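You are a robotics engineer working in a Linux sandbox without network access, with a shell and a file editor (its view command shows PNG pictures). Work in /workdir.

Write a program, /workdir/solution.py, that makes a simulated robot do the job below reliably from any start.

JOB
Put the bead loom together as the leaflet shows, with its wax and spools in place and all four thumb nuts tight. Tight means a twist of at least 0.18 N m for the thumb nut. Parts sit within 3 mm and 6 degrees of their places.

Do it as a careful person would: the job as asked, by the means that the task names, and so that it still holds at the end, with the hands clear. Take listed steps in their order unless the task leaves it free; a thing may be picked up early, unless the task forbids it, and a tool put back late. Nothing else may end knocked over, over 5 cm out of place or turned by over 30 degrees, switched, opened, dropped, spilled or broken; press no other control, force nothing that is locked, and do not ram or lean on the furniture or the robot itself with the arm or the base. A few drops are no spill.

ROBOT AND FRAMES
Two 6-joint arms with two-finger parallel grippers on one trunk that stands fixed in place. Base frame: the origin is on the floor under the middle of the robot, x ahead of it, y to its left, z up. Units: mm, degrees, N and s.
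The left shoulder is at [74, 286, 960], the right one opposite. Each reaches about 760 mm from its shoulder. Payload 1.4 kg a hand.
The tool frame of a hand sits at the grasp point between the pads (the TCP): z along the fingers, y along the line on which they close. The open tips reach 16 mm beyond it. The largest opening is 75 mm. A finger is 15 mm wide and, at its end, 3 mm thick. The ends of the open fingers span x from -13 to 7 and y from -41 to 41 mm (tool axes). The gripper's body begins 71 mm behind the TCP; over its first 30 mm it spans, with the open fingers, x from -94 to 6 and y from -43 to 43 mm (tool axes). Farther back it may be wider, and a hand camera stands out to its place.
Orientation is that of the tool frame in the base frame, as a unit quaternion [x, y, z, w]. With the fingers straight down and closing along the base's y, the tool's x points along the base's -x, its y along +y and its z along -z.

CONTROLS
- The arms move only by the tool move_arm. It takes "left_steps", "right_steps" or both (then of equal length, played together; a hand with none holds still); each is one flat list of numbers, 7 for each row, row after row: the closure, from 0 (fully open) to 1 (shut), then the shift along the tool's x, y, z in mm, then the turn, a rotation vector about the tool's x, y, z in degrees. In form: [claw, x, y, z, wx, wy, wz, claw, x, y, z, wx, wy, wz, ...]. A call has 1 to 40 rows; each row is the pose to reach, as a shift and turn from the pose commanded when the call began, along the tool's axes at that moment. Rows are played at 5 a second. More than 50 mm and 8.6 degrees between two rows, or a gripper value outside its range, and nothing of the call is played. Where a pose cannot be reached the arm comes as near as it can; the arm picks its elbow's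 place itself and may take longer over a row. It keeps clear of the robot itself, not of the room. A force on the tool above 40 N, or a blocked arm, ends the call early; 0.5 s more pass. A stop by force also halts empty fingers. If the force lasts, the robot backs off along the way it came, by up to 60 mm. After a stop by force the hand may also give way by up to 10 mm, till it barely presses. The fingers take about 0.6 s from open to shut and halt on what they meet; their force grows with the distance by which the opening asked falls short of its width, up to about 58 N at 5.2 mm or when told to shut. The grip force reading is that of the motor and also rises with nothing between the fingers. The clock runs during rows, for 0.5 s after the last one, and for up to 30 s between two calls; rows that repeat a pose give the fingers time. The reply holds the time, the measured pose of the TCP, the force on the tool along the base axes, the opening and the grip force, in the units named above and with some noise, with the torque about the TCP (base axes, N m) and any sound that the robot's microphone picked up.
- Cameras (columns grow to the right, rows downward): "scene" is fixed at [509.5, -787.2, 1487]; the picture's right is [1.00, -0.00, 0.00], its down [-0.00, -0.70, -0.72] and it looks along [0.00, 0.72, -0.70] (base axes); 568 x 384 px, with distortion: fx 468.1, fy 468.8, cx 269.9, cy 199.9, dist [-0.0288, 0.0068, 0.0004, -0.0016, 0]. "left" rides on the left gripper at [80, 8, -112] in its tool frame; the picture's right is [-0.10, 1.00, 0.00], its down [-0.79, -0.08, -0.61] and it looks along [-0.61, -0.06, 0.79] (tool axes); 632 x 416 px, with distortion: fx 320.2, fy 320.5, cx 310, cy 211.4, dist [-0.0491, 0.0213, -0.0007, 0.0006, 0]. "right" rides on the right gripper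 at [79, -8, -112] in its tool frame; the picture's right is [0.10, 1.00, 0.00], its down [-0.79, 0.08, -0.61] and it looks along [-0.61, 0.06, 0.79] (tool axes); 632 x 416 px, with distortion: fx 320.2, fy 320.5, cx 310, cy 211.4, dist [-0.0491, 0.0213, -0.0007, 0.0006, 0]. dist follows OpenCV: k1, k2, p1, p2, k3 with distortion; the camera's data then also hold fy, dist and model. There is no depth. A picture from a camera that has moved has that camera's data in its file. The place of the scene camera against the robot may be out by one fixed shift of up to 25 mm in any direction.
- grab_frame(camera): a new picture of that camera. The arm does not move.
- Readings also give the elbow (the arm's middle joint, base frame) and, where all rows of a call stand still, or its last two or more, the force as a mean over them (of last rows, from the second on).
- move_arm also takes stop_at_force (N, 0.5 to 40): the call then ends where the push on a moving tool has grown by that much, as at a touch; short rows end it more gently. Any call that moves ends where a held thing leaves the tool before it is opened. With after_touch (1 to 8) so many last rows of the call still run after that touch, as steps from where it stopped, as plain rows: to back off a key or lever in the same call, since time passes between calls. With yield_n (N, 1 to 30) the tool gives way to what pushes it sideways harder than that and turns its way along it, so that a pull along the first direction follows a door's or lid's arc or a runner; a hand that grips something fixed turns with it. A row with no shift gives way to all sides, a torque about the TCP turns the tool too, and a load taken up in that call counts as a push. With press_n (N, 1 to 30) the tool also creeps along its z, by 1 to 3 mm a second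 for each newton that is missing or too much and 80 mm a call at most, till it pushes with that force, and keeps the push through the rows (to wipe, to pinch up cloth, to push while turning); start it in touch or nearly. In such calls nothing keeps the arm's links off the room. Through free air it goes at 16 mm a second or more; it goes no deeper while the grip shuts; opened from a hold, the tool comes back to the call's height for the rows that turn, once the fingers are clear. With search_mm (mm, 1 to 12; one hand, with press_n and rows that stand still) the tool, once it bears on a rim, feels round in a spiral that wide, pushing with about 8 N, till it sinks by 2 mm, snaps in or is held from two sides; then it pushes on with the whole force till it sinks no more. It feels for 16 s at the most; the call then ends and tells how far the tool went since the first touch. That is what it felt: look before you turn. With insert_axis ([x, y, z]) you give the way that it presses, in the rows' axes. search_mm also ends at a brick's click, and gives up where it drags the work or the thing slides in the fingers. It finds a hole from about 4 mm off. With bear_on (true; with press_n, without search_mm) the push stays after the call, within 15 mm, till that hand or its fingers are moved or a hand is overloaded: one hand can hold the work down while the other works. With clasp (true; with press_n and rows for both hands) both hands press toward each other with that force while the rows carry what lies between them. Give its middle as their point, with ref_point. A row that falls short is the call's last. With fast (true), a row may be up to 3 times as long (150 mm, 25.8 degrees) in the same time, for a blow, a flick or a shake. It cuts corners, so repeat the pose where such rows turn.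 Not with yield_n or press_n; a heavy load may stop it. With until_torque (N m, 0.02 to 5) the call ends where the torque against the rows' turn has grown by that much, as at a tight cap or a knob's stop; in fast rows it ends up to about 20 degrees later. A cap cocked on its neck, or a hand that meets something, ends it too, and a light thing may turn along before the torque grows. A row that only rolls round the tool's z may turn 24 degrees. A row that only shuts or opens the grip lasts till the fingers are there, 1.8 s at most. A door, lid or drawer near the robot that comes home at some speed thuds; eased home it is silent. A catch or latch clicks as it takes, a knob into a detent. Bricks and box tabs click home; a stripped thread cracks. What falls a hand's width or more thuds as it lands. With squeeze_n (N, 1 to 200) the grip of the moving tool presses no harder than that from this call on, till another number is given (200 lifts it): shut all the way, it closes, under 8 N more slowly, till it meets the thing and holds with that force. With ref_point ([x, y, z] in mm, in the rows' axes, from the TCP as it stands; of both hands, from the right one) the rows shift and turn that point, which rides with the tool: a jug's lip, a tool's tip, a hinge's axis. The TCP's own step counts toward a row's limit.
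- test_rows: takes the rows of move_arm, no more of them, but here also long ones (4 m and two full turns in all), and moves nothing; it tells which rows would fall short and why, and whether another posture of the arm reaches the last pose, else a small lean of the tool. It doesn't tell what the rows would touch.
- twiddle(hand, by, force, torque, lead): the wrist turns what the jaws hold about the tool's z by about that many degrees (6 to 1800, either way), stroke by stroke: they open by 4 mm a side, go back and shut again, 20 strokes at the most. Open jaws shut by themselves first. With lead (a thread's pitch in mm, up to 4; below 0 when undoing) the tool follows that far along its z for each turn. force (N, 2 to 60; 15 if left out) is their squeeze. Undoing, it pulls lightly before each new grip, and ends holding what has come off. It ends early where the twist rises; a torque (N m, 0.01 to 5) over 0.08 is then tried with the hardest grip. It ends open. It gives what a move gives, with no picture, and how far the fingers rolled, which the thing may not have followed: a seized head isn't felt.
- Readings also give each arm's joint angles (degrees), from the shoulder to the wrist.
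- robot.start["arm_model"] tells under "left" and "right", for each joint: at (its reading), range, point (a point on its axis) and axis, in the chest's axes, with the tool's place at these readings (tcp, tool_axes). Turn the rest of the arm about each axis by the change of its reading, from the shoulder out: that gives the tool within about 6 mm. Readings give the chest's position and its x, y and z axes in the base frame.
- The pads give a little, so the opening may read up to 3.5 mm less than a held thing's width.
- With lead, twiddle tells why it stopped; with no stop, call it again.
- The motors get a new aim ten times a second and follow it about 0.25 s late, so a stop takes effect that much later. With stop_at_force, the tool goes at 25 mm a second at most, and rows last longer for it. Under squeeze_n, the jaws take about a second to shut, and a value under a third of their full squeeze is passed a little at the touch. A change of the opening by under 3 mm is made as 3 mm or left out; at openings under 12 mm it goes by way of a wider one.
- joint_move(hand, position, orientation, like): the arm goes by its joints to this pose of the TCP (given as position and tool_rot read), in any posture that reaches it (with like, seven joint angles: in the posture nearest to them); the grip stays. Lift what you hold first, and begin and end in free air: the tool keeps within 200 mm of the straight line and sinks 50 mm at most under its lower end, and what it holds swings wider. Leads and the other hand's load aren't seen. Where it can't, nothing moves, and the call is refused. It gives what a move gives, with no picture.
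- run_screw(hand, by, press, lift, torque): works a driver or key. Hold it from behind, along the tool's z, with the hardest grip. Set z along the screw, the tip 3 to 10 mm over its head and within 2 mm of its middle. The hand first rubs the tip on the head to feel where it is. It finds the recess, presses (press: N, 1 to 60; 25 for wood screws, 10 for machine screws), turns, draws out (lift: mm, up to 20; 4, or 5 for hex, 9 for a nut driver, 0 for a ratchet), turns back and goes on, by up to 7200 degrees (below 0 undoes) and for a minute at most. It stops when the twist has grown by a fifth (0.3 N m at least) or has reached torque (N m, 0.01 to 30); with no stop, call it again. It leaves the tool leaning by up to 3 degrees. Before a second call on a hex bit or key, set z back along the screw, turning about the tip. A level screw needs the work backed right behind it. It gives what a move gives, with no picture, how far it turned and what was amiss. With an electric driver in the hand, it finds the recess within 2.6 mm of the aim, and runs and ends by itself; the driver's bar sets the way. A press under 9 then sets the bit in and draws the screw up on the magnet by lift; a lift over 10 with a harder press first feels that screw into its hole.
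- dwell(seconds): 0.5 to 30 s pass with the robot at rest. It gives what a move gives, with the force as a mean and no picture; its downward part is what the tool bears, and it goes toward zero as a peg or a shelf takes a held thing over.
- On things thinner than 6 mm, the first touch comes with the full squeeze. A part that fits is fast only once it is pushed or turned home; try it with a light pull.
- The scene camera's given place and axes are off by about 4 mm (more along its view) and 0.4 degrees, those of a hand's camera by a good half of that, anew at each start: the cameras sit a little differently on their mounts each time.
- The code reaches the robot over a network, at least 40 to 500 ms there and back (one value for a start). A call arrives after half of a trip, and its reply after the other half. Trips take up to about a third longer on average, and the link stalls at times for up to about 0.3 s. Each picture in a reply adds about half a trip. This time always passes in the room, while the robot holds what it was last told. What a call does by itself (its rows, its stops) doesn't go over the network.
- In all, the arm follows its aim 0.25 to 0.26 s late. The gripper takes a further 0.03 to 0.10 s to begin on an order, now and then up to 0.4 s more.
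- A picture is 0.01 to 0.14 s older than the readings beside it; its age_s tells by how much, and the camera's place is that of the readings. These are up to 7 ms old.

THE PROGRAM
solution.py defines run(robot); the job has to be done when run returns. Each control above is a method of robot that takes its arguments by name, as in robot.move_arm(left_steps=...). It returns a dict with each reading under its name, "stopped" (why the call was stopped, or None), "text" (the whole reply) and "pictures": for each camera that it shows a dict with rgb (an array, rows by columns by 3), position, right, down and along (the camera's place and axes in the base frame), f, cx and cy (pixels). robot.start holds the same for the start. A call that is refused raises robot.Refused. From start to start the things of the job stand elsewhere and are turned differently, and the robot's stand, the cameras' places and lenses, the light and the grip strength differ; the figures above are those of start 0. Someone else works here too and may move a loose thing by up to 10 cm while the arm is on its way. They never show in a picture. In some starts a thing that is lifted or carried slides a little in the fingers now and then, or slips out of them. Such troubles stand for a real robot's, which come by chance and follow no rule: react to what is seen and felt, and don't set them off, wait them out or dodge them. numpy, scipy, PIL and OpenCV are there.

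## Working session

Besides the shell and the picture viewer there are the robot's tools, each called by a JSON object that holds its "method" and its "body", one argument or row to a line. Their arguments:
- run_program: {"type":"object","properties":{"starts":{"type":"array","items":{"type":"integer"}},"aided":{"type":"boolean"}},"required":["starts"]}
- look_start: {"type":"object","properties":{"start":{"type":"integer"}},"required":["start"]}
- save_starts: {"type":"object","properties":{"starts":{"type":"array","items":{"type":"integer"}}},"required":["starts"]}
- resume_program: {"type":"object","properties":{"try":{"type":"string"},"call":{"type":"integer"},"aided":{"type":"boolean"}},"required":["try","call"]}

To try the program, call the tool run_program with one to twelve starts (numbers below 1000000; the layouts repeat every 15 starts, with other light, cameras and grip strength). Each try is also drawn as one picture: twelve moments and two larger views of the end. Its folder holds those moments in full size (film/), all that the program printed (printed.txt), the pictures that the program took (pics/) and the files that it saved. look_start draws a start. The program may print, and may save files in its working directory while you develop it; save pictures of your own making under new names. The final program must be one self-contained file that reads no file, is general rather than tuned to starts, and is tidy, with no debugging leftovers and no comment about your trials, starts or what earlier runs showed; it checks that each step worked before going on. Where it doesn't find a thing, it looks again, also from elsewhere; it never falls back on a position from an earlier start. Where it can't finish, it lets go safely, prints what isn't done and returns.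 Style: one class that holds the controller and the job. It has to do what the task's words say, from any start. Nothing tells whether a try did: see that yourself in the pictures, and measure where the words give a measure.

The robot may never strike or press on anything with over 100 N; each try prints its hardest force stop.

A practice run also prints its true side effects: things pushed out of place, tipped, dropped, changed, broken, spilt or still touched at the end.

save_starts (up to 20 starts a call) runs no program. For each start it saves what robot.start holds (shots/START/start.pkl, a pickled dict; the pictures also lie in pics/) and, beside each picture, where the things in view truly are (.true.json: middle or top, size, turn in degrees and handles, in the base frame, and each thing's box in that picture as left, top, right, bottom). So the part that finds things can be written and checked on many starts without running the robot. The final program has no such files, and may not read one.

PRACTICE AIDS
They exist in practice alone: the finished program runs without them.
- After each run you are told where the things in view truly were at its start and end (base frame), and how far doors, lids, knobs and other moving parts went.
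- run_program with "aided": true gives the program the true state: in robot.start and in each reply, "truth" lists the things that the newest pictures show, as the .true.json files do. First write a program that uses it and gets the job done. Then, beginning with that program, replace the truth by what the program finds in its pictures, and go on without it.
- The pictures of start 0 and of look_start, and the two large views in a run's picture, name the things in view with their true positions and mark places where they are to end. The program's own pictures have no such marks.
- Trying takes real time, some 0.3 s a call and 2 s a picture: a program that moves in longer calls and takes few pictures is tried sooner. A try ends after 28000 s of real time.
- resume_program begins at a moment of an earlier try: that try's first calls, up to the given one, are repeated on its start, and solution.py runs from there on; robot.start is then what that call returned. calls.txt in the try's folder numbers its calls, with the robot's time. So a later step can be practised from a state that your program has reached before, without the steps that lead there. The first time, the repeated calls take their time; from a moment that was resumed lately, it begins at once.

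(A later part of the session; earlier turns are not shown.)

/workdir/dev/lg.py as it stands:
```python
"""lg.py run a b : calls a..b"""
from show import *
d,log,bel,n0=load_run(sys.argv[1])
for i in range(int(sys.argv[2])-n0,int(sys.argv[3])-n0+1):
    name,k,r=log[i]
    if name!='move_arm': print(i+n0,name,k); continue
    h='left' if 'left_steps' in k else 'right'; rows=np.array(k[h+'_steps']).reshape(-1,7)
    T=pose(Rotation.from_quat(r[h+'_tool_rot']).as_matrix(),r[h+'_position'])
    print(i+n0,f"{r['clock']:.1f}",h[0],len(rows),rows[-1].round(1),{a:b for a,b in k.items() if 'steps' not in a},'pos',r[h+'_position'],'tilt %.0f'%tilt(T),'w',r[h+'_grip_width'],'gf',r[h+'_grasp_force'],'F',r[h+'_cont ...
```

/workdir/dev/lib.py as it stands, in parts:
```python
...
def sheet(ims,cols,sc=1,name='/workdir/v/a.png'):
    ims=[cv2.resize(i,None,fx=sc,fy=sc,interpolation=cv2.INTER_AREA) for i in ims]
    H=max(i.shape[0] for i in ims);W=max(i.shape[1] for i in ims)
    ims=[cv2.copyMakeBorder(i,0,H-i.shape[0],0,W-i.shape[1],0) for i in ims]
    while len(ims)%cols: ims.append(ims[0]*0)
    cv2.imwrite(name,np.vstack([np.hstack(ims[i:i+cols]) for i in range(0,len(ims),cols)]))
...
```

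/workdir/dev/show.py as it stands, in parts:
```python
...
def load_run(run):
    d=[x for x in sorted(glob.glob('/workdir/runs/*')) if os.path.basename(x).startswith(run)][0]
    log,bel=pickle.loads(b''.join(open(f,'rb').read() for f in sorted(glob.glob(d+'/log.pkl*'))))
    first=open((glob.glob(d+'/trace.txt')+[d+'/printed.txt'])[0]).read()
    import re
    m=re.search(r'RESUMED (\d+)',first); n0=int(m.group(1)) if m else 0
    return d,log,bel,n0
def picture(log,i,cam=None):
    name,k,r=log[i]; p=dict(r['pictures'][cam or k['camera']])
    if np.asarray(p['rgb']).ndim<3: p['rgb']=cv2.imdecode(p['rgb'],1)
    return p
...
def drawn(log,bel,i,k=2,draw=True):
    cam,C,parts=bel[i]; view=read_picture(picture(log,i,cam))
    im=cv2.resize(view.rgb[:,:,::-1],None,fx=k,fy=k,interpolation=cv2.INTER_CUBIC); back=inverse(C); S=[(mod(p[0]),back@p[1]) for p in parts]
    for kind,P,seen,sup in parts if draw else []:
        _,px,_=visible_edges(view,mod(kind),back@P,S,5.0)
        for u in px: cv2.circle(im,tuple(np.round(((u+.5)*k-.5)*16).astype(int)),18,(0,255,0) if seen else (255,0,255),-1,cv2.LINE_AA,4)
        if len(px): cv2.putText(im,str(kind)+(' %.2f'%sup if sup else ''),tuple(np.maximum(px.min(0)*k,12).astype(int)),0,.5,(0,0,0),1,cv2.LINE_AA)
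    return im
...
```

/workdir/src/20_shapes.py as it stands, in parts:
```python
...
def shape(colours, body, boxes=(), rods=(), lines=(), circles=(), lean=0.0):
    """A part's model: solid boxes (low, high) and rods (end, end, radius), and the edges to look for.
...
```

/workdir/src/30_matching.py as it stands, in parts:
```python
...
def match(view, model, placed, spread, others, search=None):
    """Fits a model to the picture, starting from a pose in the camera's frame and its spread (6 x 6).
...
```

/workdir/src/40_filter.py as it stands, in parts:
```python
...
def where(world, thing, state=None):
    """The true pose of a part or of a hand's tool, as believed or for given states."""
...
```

```bash
cd /workdir; grep -n "" runs/044_start56/trace.txt | grep -B32 -A22 "doesn't sit" | cut -c1-200 | grep -v CHECK
```

```text
121:[186 313s]     load 0.54/322* 0.54/321 0.54/321  in hand [ 0.7  0.   0.9  0.  -0.1 -0. ] rel [ 1.6  1.5 37.6] a0.3 bed 0.71 ([412.0, -126.0, 826.0], -90.0, 21)
122:[187 315s]       down shake 0.0 [ 0.4 -0.3 33.3] a0.1 F [-0.2, -0.8, -0.1] ([412.0, -127.0, 822.0], -90.0, 21)
123:[188 316s]       down shake 0.0 [ 0.4 -0.  28.1] a0.1 F [-0.3, -0.8, 0.0] ([412.0, -127.0, 816.0], -90.0, 21)
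124:[189 317s]       down shake 0.0 [ 1.6 -1.7 25.3] a0.4 F [0.0, 1.5, 2.3] ([413.0, -128.0, 814.0], -90.0, 22)
125:[190 318s]       down shake 0.0 [-1.9  0.5 19.7] a0.0 F [-2.1, 2.8, -1.0] ([410.0, -126.0, 808.0], -90.0, 21)
126:[191 319s]       down shake 0.0 [-2.2 -0.9  7.6] a0.2 F [0.9, -0.4, 0.9] ([409.0, -128.0, 796.0], -90.0, 21)
127:[192 320s]       down shake 0.0 [-2.1 -0.3  0.1] a0.2 F [-1.0, 1.6, 1.9] ([409.0, -127.0, 789.0], -90.0, 21)
128:[195 323s]   released bed72 com75 com80 nut77 nut72 ([409.0, -128.0, 789.0], -90.0, 1) bed [([410.0, -10.0, 784.0], -90.0, 0)]
130:[195 323s] TAKE roller left cost 0.8 lean 8 grip [-4.  0.  8.] askew [0. 0.] at [330. 325. 762.] -> seat [-118.    0.] true ([330.0, 322.0, 763.0], -81.0, 9)
131:[201 335s]   reached in 2 bed73 res83 rol56 err [ 0.9 -0.4  0.5] elbow 134
132:[204 339s]     load 0.57/350* 0.57/352 0.57/350  in hand [ 1.3  0.1  1.4  0.   0.1 -0.1] rel [-84.4 216.   15.7] a8.5 bed 0.72 ([327.0, 322.0, 803.0], -82.0, 9)
133:[204 339s]   taken, width 24.8 ([327.0, 322.0, 803.0], -82.0, 9)
134:[206 343s]     load 0.55/354* 0.55/353 0.56/351  in hand [ 1.4  0.   1.5  0.   0.  -0.1] rel [-0.2  6.2 53.5] a0.6 bed 0.66 ([411.0, 114.0, 841.0], -89.0, 31)
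135:[208 347s]     load 0.55/351* 0.55/351 0.56/351  in hand [ 1.4  0.   1.5 -0.   0.  -0.1] rel [ 0.4  0.8 37.7] a0.1 bed 0.65 ([411.0, 108.0, 825.0], -90.0, 31)
136:[209 349s]       down shake 0.0 [-0.  -0.1 31.8] a0.2 F [-0.1, 0.6, 1.1] ([412.0, 108.0, 820.0], -90.0, 31)
137:[210 350s]       down shake 0.0 [ 0.8 -0.7 27. ] a0.1 F [0.5, 0.3, 0.6] ([412.0, 107.0, 815.0], -90.0, 32)
138:[211 351s]       down shake 0.0 [ 1.3 -0.7 26.5] a0.2 F [-1.0, 0.9, 3.8] ([413.0, 107.0, 815.0], -90.0, 32)
139:[212 353s]       down shake 0.925 [ 1.2 -1.1 26.1] a0.5 F [-1.9, 1.0, 3.8] ([413.0, 107.0, 814.0], -90.0, 33)
140:[213 353s]     load 0.57/353* 0.56/355 0.57/353  in hand [ 1.4  0.   1.5 -0.  -0.2 -0.1] rel [ 2.  -0.6 26.6] a0.9 bed 0.62 ([413.0, 107.0, 814.0], -90.0, 33)
141:[214 356s]       down shake 1.05 [ 1.7 -0.6 26. ] a1.3 F [-1.2, 1.9, 2.8] ([413.0, 107.0, 814.0], -91.0, 33)
142:[214 356s]   LOWER FAILED
143:[216 358s]     load 0.55/354* 0.56/353 0.55/354  in hand [ 1.4  0.   1.5 -0.  -0.3 -0.1] rel [ 0.5 -1.2 43.7] a0.7 bed 0.66 ([411.0, 106.0, 831.0], -91.0, 32)
144:[218 362s]     load 0.56/353* 0.56/353 0.56/353  in hand [ 1.4  0.   1.4 -0.  -0.4 -0.1] rel [-0.  -0.2 37.2] a0.2 bed 0.66 ([411.0, 107.0, 825.0], -90.0, 31)
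145:[219 364s]       down shake 0.0 [ 1.4 -0.2 34.7] a0.5 F [1.7, -0.7, 0.9] ([412.0, 107.0, 823.0], -90.0, 32)
146:[220 364s]       down shake 0.0 [-0.5 -1.1 31. ] a0.3 F [-0.2, -0.2, 0.5] ([411.0, 107.0, 819.0], -90.0, 32)
147:[221 366s]       down shake 0.0 [-0.4 -0.6 27.1] a0.2 F [-1.3, 0.3, 1.1] ([410.0, 107.0, 815.0], -90.0, 32)
148:[222 366s]       down shake 0.0 [-0.7  0.1 22. ] a0.1 F [-1.2, 0.8, 0.7] ([410.0, 107.0, 810.0], -90.0, 32)
149:[223 368s]       down shake 0.0 [-0.6  0.5 10.2] a0.2 F [-0.6, -1.1, 3.6] ([410.0, 107.0, 799.0], -90.0, 32)
150:[224 369s]       down shake 0.0 [-1.6 -0.4  0.7] a0.1 F [0.1, 0.6, 1.8] ([409.0, 107.0, 789.0], -90.0, 32)
151:        align 0.43 -> 0.56 [ 1.3 -1.8  0.6  0.1 -0.1  0. ] 762
152:[233 383s]   released bed70 res83 com82 rol65 ([409.0, 104.0, 802.0], -91.0, 27) bed [([410.0, -10.0, 784.0], -90.0, 0)]
153:Setback: the roller doesn't sit in its place.
155:Setback: a roller can't be reached.
157:[233 383s] SEARCH roller [([409.0, 104.0, 802.0], -91.0, 27), ([409.0, -129.0, 789.0], -90.0, 4)]
158:[314 571s]   searched [] [([409.0, 104.0, 802.0], -91.0, 27), ([409.0, -129.0, 789.0], -90.0, 4)]
159:Setback: a roller can't be found.
161:[314 571s] SEARCH roller [([409.0, 104.0, 802.0], -91.0, 27), ([409.0, -129.0, 789.0], -90.0, 4)]
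162:[395 764s]   searched [] [([409.0, 104.0, 802.0], -91.0, 27), ([409.0, -129.0, 789.0], -90.0, 4)]
163:Setback: a roller can't be found.
165:[395 764s] SEARCH roller [([409.0, 104.0, 802.0], -91.0, 27), ([409.0, -129.0, 789.0], -90.0, 4)]
166:[403 788s]   searched [] [([409.0, 104.0, 802.0], -91.0, 27), ([409.0, -129.0, 789.0], -90.0, 4)]
168:[403 788s] TAKE comb right cost 1.1 lean 8 grip [-5.  0. 19.] askew [0. 0.] at [ 356. -439.  740.] -> seat [80.  0.] true ([357.0, -438.0, 749.0], -139.0, 0)
169:[410 801s]   reached in 2 com66 err [ 0.1 -0.2  1.5] elbow 121
170:[413 804s]     load 0.65/245* 0.65/245 0.65/245  in hand [ 1.  -0.2  0.2 -0.2 -0.1 -0.1] rel [ -55.3 -349.3  -24.7] a49.4 bed None ([356.0, -437.0, 789.0], -139.0, 0)
171:[413 804s]   taken, width 21.1 ([356.0, -437.0, 789.0], -139.0, 0)
172:[415 809s]     load 0.65/282* 0.65/282 0.65/282  in hand [ 1.  -0.3  0.4 -0.6 -0.4 -0.1] rel [ 1.6  1.6 55.8] a0.8 bed 0.60 ([411.0, -89.0, 869.0], -90.0, 0)
173:[417 812s]     load 0.65/281* 0.66/282 0.66/281  in hand [ 0.9 -0.3  0.3 -0.8 -0.4 -0.1] rel [ 0.3  0.4 37. ] a0.2 bed 0.58 ([410.0, -90.0, 851.0], -90.0, 1)
174:[418 815s]       down shake 0.0 [-0.9 -0.2 31.7] a0.2 F [1.3, 0.5, 0.0] ([409.0, -91.0, 845.0], -90.0, 0)
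175:[419 816s]       down shake 0.0 [ 0.8  0.6 28.3] a0.4 F [5.9, 3.7, -0.4] ([410.0, -90.0, 842.0], -90.0, 0)
```

```bash
cd /workdir/dev; python3 lg.py 044_start56 223 228 | cut -c1-260; python3 show.py 044_start56 218,227,229,231r 1.3; grep -E "TAKE|released" ../runs/044_start56/trace.txt | sed -n 12,22p | cut -c1-150; python3 - <<'E'
from show import *
d,log,bel,n0=load_run('044_start56')
last=None
for i,(n,k,r) in enumerate(log):
    if i<222: continue
    for t in r.get('truth') or []:
        if t['name']=='warp roller' and t['centre'][1]>0:
            v=(t['centre'],t['yaw'],t['tilt'])
            if v!=last: print(i,v); last=v
E
```

```text
223 367.8 l 4 [ 1.   1.1  8.4  9.2  0.  -0.   0. ] {} pos [402.5, 110.4, 809.3] tilt 43 w 24.8 gf 34.4 F [-0.6, -1.1, 3.6] J [ 12.  33. 116.  10.  52.  25.] 
224 369.2 l 4 [ 1.   1.   7.7  8.4  0.   0.  -0. ] {} pos [401.5, 109.4, 799.9] tilt 43 w 24.8 gf 34.0 F [0.1, 0.6, 1.8] J [ 12.  34. 116.   8.  52.  25.] 
225 370.4 l 2 [ 0.5  0.   0.   0.   0.  -0.  -0. ] {} pos [402.8, 108.9, 800.2] tilt 43 w 35.0 gf 0.1 F [0.0, -0.3, 2.2] J [ 12.  34. 117.   8.  52.  26.] 
226 371.8 l 4 [  0.5  -3.6 -31.1 -31.4   0.3  -0.4   0.1] {} pos [400.6, 110.7, 837.8] tilt 42 w 35.0 gf 0.2 F [-0.1, -0.4, -2.4] J [ 12.  28. 115.  16.  52.  25.] 
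227 grab_frame {'camera': 'left'}
228 375.8 l 11 [  0.9  14.7 -86.8 -97.6 -37.6  13.7  30.3] {} pos [377.3, 107.8, 971.8] tilt 5 w 7.6 gf 0.1 F [-5.9, 3.8, -2.9] J [30. 28. 71. 77. 88.  6.] 
[195 323s]   released bed72 com75 com80 nut77 nut72 ([409.0, -128.0, 789.0], -90.0, 1) bed [([410.0, -10.0, 784.0], -90.0, 0)]
[195 323s] TAKE roller left cost 0.8 lean 8 grip [-4.  0.  8.] askew [0. 0.] at [330. 325. 762.] -> seat [-118.    0.] true ([330.0, 322.0, 763.0], -8
[233 383s]   released bed70 res83 com82 rol65 ([409.0, 104.0, 802.0], -91.0, 27) bed [([410.0, -10.0, 784.0], -90.0, 0)]
[403 788s] TAKE comb right cost 1.1 lean 8 grip [-5.  0. 19.] askew [0. 0.] at [ 356. -439.  740.] -> seat [80.  0.] true ([357.0, -438.0, 749.0], -13
[426 822s]   released bed58 com77 nut69 ([410.0, -90.0, 813.0], -90.0, 0) bed [([410.0, -10.0, 784.0], -90.0, 0)]
[426 822s] TAKE comb right cost 5.3 lean 44 grip [ 4.  0. 18.] askew [-15.   0.] at [ 624. -253.  740.] -> seat [-80.   0.] true ([624.0, -253.0, 749.
[449 857s]   released bed55 res58 ([409.0, 70.0, 813.0], -90.0, 0) bed [([410.0, -10.0, 784.0], -90.0, 0)]
[449 857s] TAKE nut right cost 1.1 lean 0 grip [-3.  0. 22.] askew  at [ 344. -235.  740.] -> seat [80. 50.] true ([345.0, -235.0, 748.0], 144.0, 0)
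[469 890s]   released bed56 nut73 nut73 nut67 nut66 ([460.0, -90.0, 830.0], -53.0, 0) bed [([410.0, -10.0, 784.0], -90.0, 0)]
[591 1060s] TAKE nut right cost 1.0 lean 0 grip [-3.  0. 22.] askew  at [ 427. -207.  740.] -> seat [ 80. -50.] true ([429.0, -208.0, 748.0], 37.0, 0)
[614 1099s]   released bed61 nut67 nut70 nut75 ([359.0, -91.0, 830.0], -147.0, 0) bed [([409.0, -11.0, 784.0], -90.0, 0)]
222 ([410.0, 107.0, 810.0], -90.0, 32)
223 ([410.0, 107.0, 799.0], -90.0, 32)
224 ([409.0, 107.0, 789.0], -90.0, 32)
226 ([410.0, 104.0, 802.0], -91.0, 27)
228 ([409.0, 104.0, 802.0], -91.0, 27)
466 ([410.0, 104.0, 802.0], -91.0, 27)
476 ([409.0, 104.0, 802.0], -91.0, 26)
490 ([409.0, 106.0, 789.0], -90.0, 27)
610 ([409.0, 105.0, 789.0], -90.0, 27)
713 ([408.0, 105.0, 789.0], -90.0, 27)
726 ([409.0, 105.0, 789.0], -90.0, 27)
740 ([408.0, 105.0, 789.0], -90.0, 27)
755 ([409.0, 105.0, 789.0], -90.0, 27)
804 ([409.0, 106.0, 789.0], -90.0, 27)
832 ([408.0, 106.0, 789.0], -90.0, 27)
```

View /workdir/v/a.png

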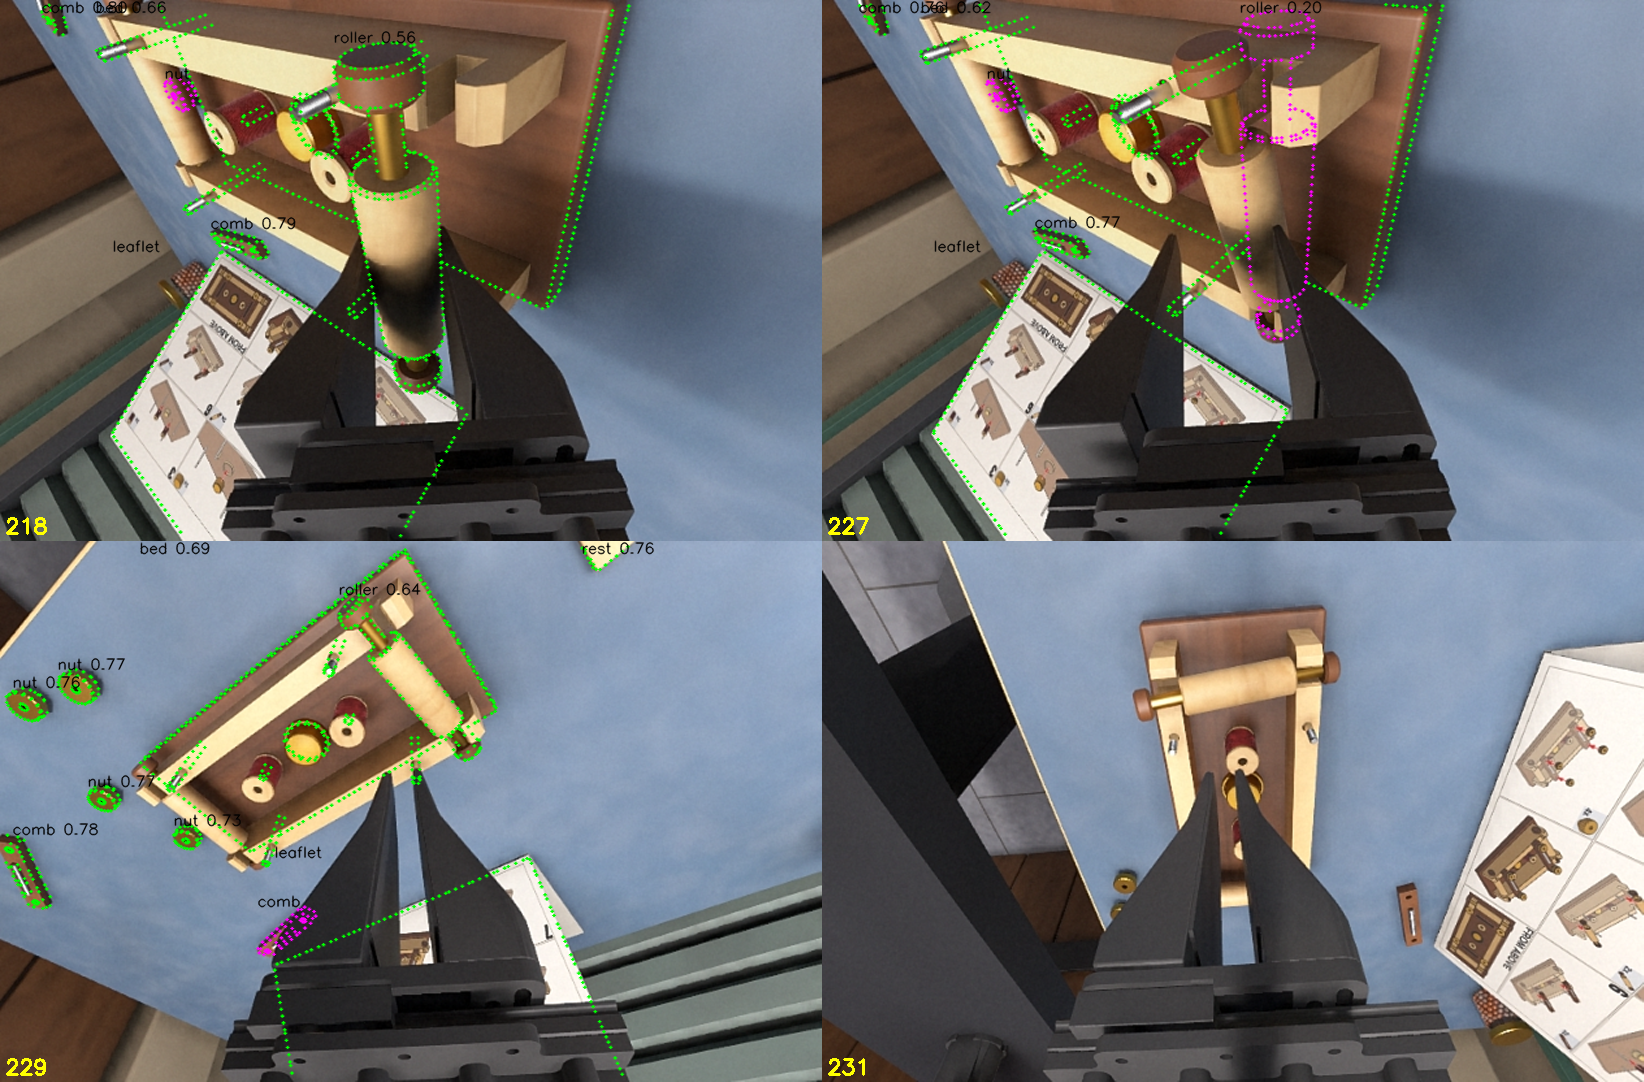

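```bash
cd /workdir/dev; python3 - <<'E'
from show import *
ims=[]
for run,cs in (('044_start59',(214,217)),('042_start40',(237,)),('042_start37',(1918,))):
    d,log,bel,n0=load_run(run)
    for c in cs:
        i=min(bel,key=lambda j:abs(j-c+.1)); im=drawn(log,bel,i,1.2,True); cv2.putText(im,f'{run} {i}',(5,im.shape[0]-8),0,.7,(0,255,255),2); ims.append(im)
sheet(ims,2)
E
```

```text
(no output)
```

View /workdir/v/a.png

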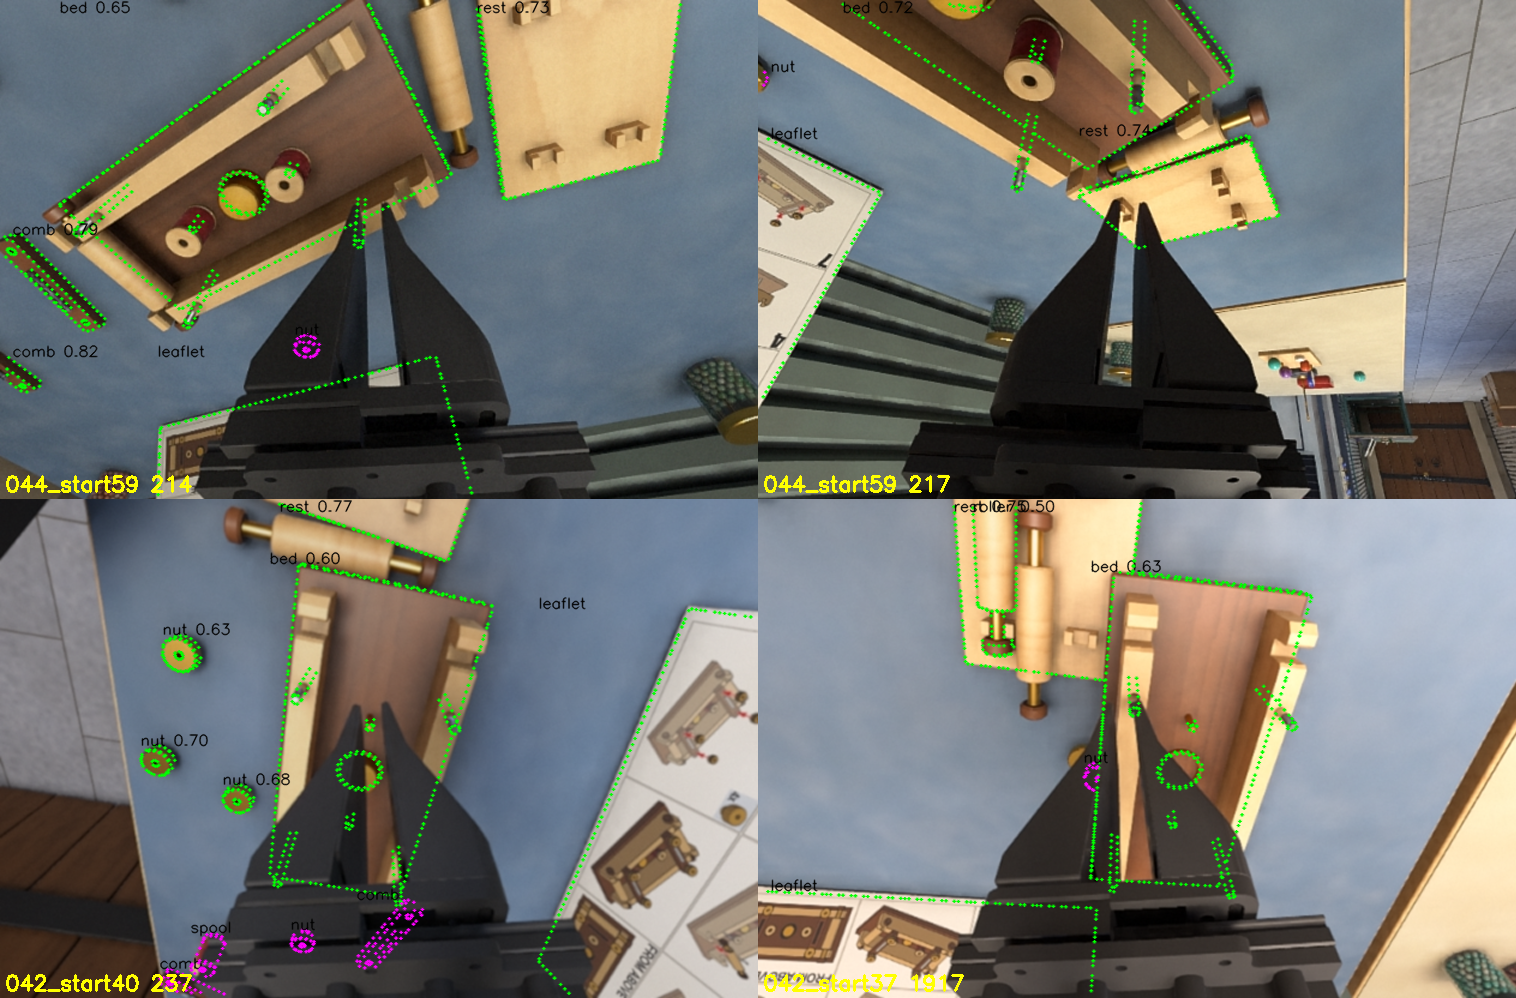

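```bash
cd /workdir/dev; cat lib.py | head -30; cat > mkdrops.py <<'E'
"""collects search pictures with a dropped part in view -> /tmp/drops/*.pkl"""
from show import *
import re,os
from multiprocessing import Pool
KIND={'thread wax':'wax','warp spool':'spool','loom side':'side','warp roller':'roller','comb bar':'comb','thumb nut':'nut'}
def work(d):
    name=os.path.basename(d); T=open(d+'/trace.txt').read().split('\n'); out=0
    if not any('SEARCH' in l for l in T) or glob.glob(f'/tmp/drops/{name}_*'): return 0
    d,log,bel,n0=load_run(name); seen=set()
    cks=sorted(int(re.findall(r'ck_(\d+)',f)[0]) for f in glob.glob(d+'/ck_*.pkl'))
    for l in T:
        m=re.match(r'\[(\d+) \d+s\] SEARCH (\w+)',l)
        if not m or int(m.group(1)) not in cks: continue
        c,kind=int(m.group(1)),m.group(2); end=min([k for k in cks if k>c]+[len(log)+n0-1]); count=0
        w=pickle.load(open(f'{d}/ck_{c}.pkl','rb'))['world']
        lost=[p for p in w.parts if p.kind==kind and not p.known]
        if not lost or kind not in KIND.values(): continue
        others=[where(w,p)[:2,3] for p in w.parts+w.fitted if p.kind==kind and p.known]; truth=None; items=[]
        for i in sorted(bel):
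            if not c<i+n0<=end or bel[i][0]=='scene': continue
            ts=[t for t in log[i][2].get('truth') or [] if KIND.get(t['name'])==kind and all(np.linalg.norm(o-t['centre'][:2])>15 for o in others)]
            if ts: truth=ts[0]
            j=max(j for j in range(i+1) if 'left_position' in log[j][2])
            items.append((i+n0,bel[i][0],{k:v for k,v in log[j][2].items() if k not in('pictures','truth')},picture(log,i,bel[i][0])))
        if truth is None: continue
        key=(kind,*np.round(np.array(truth['centre'])/6))
        if key in seen: continue
        seen.add(key); pickle.dump((w,kind,truth,items[:12]),open(f'/tmp/drops/{name}_{c:04d}.pkl','wb')); out+=1
    return out
if __name__=='__main__':
    os.makedirs('/tmp/drops',exist_ok=True)
    ds=[d for d in sorted(glob.glob('/workdir/runs/*')) if os.path.basename(d)>='039' and os.path.exists(d+'/trace.txt')]
    print(sum(Pool(4).map(work,ds,1)))
E
nproc; free -g | head -2; time python3 mkdrops.py; python3 - <<'E'
from lib import *
for f in sorted(glob.glob('/tmp/drops/*.pkl')):
    w,kind,t,items=pickle.load(open(f,'rb')); print(f[11:-4].replace('start',''),kind,int(t['centre'][2]),t['tilt'],len(items),end=' | ')
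E
```

```text
import glob,pickle,json,sys,time
exec(compile(''.join(open(f).read() for f in sorted(glob.glob('/workdir/src/*.py'))),'/workdir/solution.py','exec'))
np.set_printoptions(linewidth=200,suppress=True,precision=2)
KIND={'loom bed':'bed','thread wax':'wax','warp spool':'spool','loom side':'side','warp roller':'roller','comb bar':'comb','thumb nut':'nut','roller rest':'rest','leaflet':'leaflet'}
def true_pose(t):
    k=KIND[t['name']]; x,y,z=t['centre']
    return standing(x,y,t['yaw']+(90 if k in('comb','roller','rest') else 0), z-0.4 if k=='roller' else TABLE)
def layout(s):
    T={}
    for c in ['scene','left','right']:
        for t in json.load(open(f'/workdir/shots/{s}/pics/000_{c}.true.json'))['things']:
            T[(t['name'],tuple(t['centre']))]=t
    return [t for k,t in sorted(T.items())]
def start_of(s): return pickle.load(open(f'/workdir/shots/{s}/start.pkl','rb'))
def overlay(world,view,k=2):
    im=cv2.resize(view.rgb[:,:,::-1],None,fx=k,fy=k,interpolation=cv2.INTER_CUBIC)
    back=inverse(camera_pose(world,view.camera)); S=[(p.model,back@where(world,p)) for p in world.parts if p.known]
    for p in world.parts:
        if not p.known: continue
        _,px,_=visible_edges(view,p.model,back@where(world,p),S)
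        for u in px: cv2.circle(im,tuple(np.round(((u+.5)*k-.5)*16).astype(int)),14,(0,255,0) if p.seen else (255,0,255),-1,cv2.LINE_AA,4)
        if len(px): cv2.putText(im,p.kind+(' %.2f'%p.fit.support if p.fit else ''),tuple((px.min(0)*k).astype(int)),0,.45,(0,0,0),1,cv2.LINE_AA)
    return im
def sheet(ims,cols,sc=1,name='/workdir/v/a.png'):
    ims=[cv2.resize(i,None,fx=sc,fy=sc,interpolation=cv2.INTER_AREA) for i in ims]
    H=max(i.shape[0] for i in ims);W=max(i.shape[1] for i in ims)
    ims=[cv2.copyMakeBorder(i,0,H-i.shape[0],0,W-i.shape[1],0) for i in ims]
    while len(ims)%cols: ims.append(ims[0]*0)
    cv2.imwrite(name,np.vstack([np.hstack(ims[i:i+cols]) for i in range(0,len(ims),cols)]))
def compare(world,truth):
2
               total        used        free      shared  buff/cache   available
Mem:               3           0           2           0           0           3
75
039_17_0253 comb 748 157 1 | 039_17_0276 comb 748 152 1 | 039_17_0298 comb 748 152 1 | 040_17_0349 comb 749 0 1 | 042_36_0030 wax 750 0 3 | 042_36_0050 wax 768 0 12 | 042_36_0133 spool 754 90 1 | 042_36_0148 spool 754 90 8 | 042_36_0198 spool 760 180 1 | 042_36_0214 spool 753 90 1 | 042_36_0226 side 763 0 12 | 042_36_0287 side 749 90 1 | 042_37_0030 wax 756 90 3 | 042_37_0057 wax 750 180 3 | 042_37_0077 wax 774 90 12 | 042_37_0158 spool 13 90 12 | 042_37_0236 side 749 90 9 | 042_37_0292 side 763 0 1 | 042_37_0307 side 763 0 5 | 042_37_1900 roller 763 9 1 | 042_37_1915 roller 761 126 12 | 042_37_2002 comb 749 0 3 | 042_37_2018 comb 749 0 3 | 042_37_2040 comb 749 0 3 | 042_37_2071 comb 749 0 1 | 042_38_0030 wax 774 90 12 | 042_38_0116 spool 753 90 1 | 042_38_0153 side 765 90 12 | 042_39_0030 wax 750 180 3 | 042_39_0053 wax 750 0 3 | 042_39_0095 spool 778 180 12 | 042_39_0177 side 780 7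 12 | 042_40_0030 wax 750 0 3 | 042_40_0050 wax 750 180 3 | 042_40_0098 spool 753 90 1 | 042_40_0130 side 763 0 2 | 042_40_0149 side 763 0 4 | 042_40_0235 roller 753 66 12 | 042_40_0314 comb 748 152 3 | 042_40_0371 comb 749 0 3 | 042_40_0437 nut 753 90 2 | 042_40_0461 nut 748 0 3 | 042_40_0485 nut 748 0 5 | 042_40_0509 nut 748 180 5 | 042_40_0533 nut 748 180 5 | 042_40_0562 nut 753 90 5 | 042_40_0592 nut 748 0 4 | 042_40_0646 nut 750 47 5 | 042_40_0805 nut 754 90 3 | 042_40_0829 nut 748 0 2 | 042_41_0030 wax 750 180 5 | 042_41_0057 wax 756 90 4 | 042_41_0087 wax 750 0 3 | 042_41_0149 spool 754 90 1 | 042_41_0169 spool 760 180 1 | 042_41_0232 side 790 60 12 | 043_44_0342 nut 748 0 1 | 043_47_0106 side 763 0 12 | 043_48_0256 comb 749 0 2 | 043_49_0106 side 763 0 12 | 043_50_0106 side 763 0 12 | 043_51_0099 side 763 0 12 | 044_54_0107 side 763 0 12 | 044_55_0027 wax 750 0 1 | 044_56_0233 roller 802 27 12 | 044_57_0180 roller 763 9 1 | 044_57_0519 nut 750 47 1 | 044_57_0539 nut 748 0 1 | 044_59_0158 roller 763 9 1 | 044_59_0195 roller 763 9 2 | 044_59_0212 roller 753 109 12 | 044_61_0103 side 763 0 12 | 044_62_0122 side 763 0 12 | 044_63_0028 wax 756 90 1 | 044_63_0048 wax 750 0 1 | 
real	0m4.225s
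user	0m5.150s
sys	0m1.954s
```

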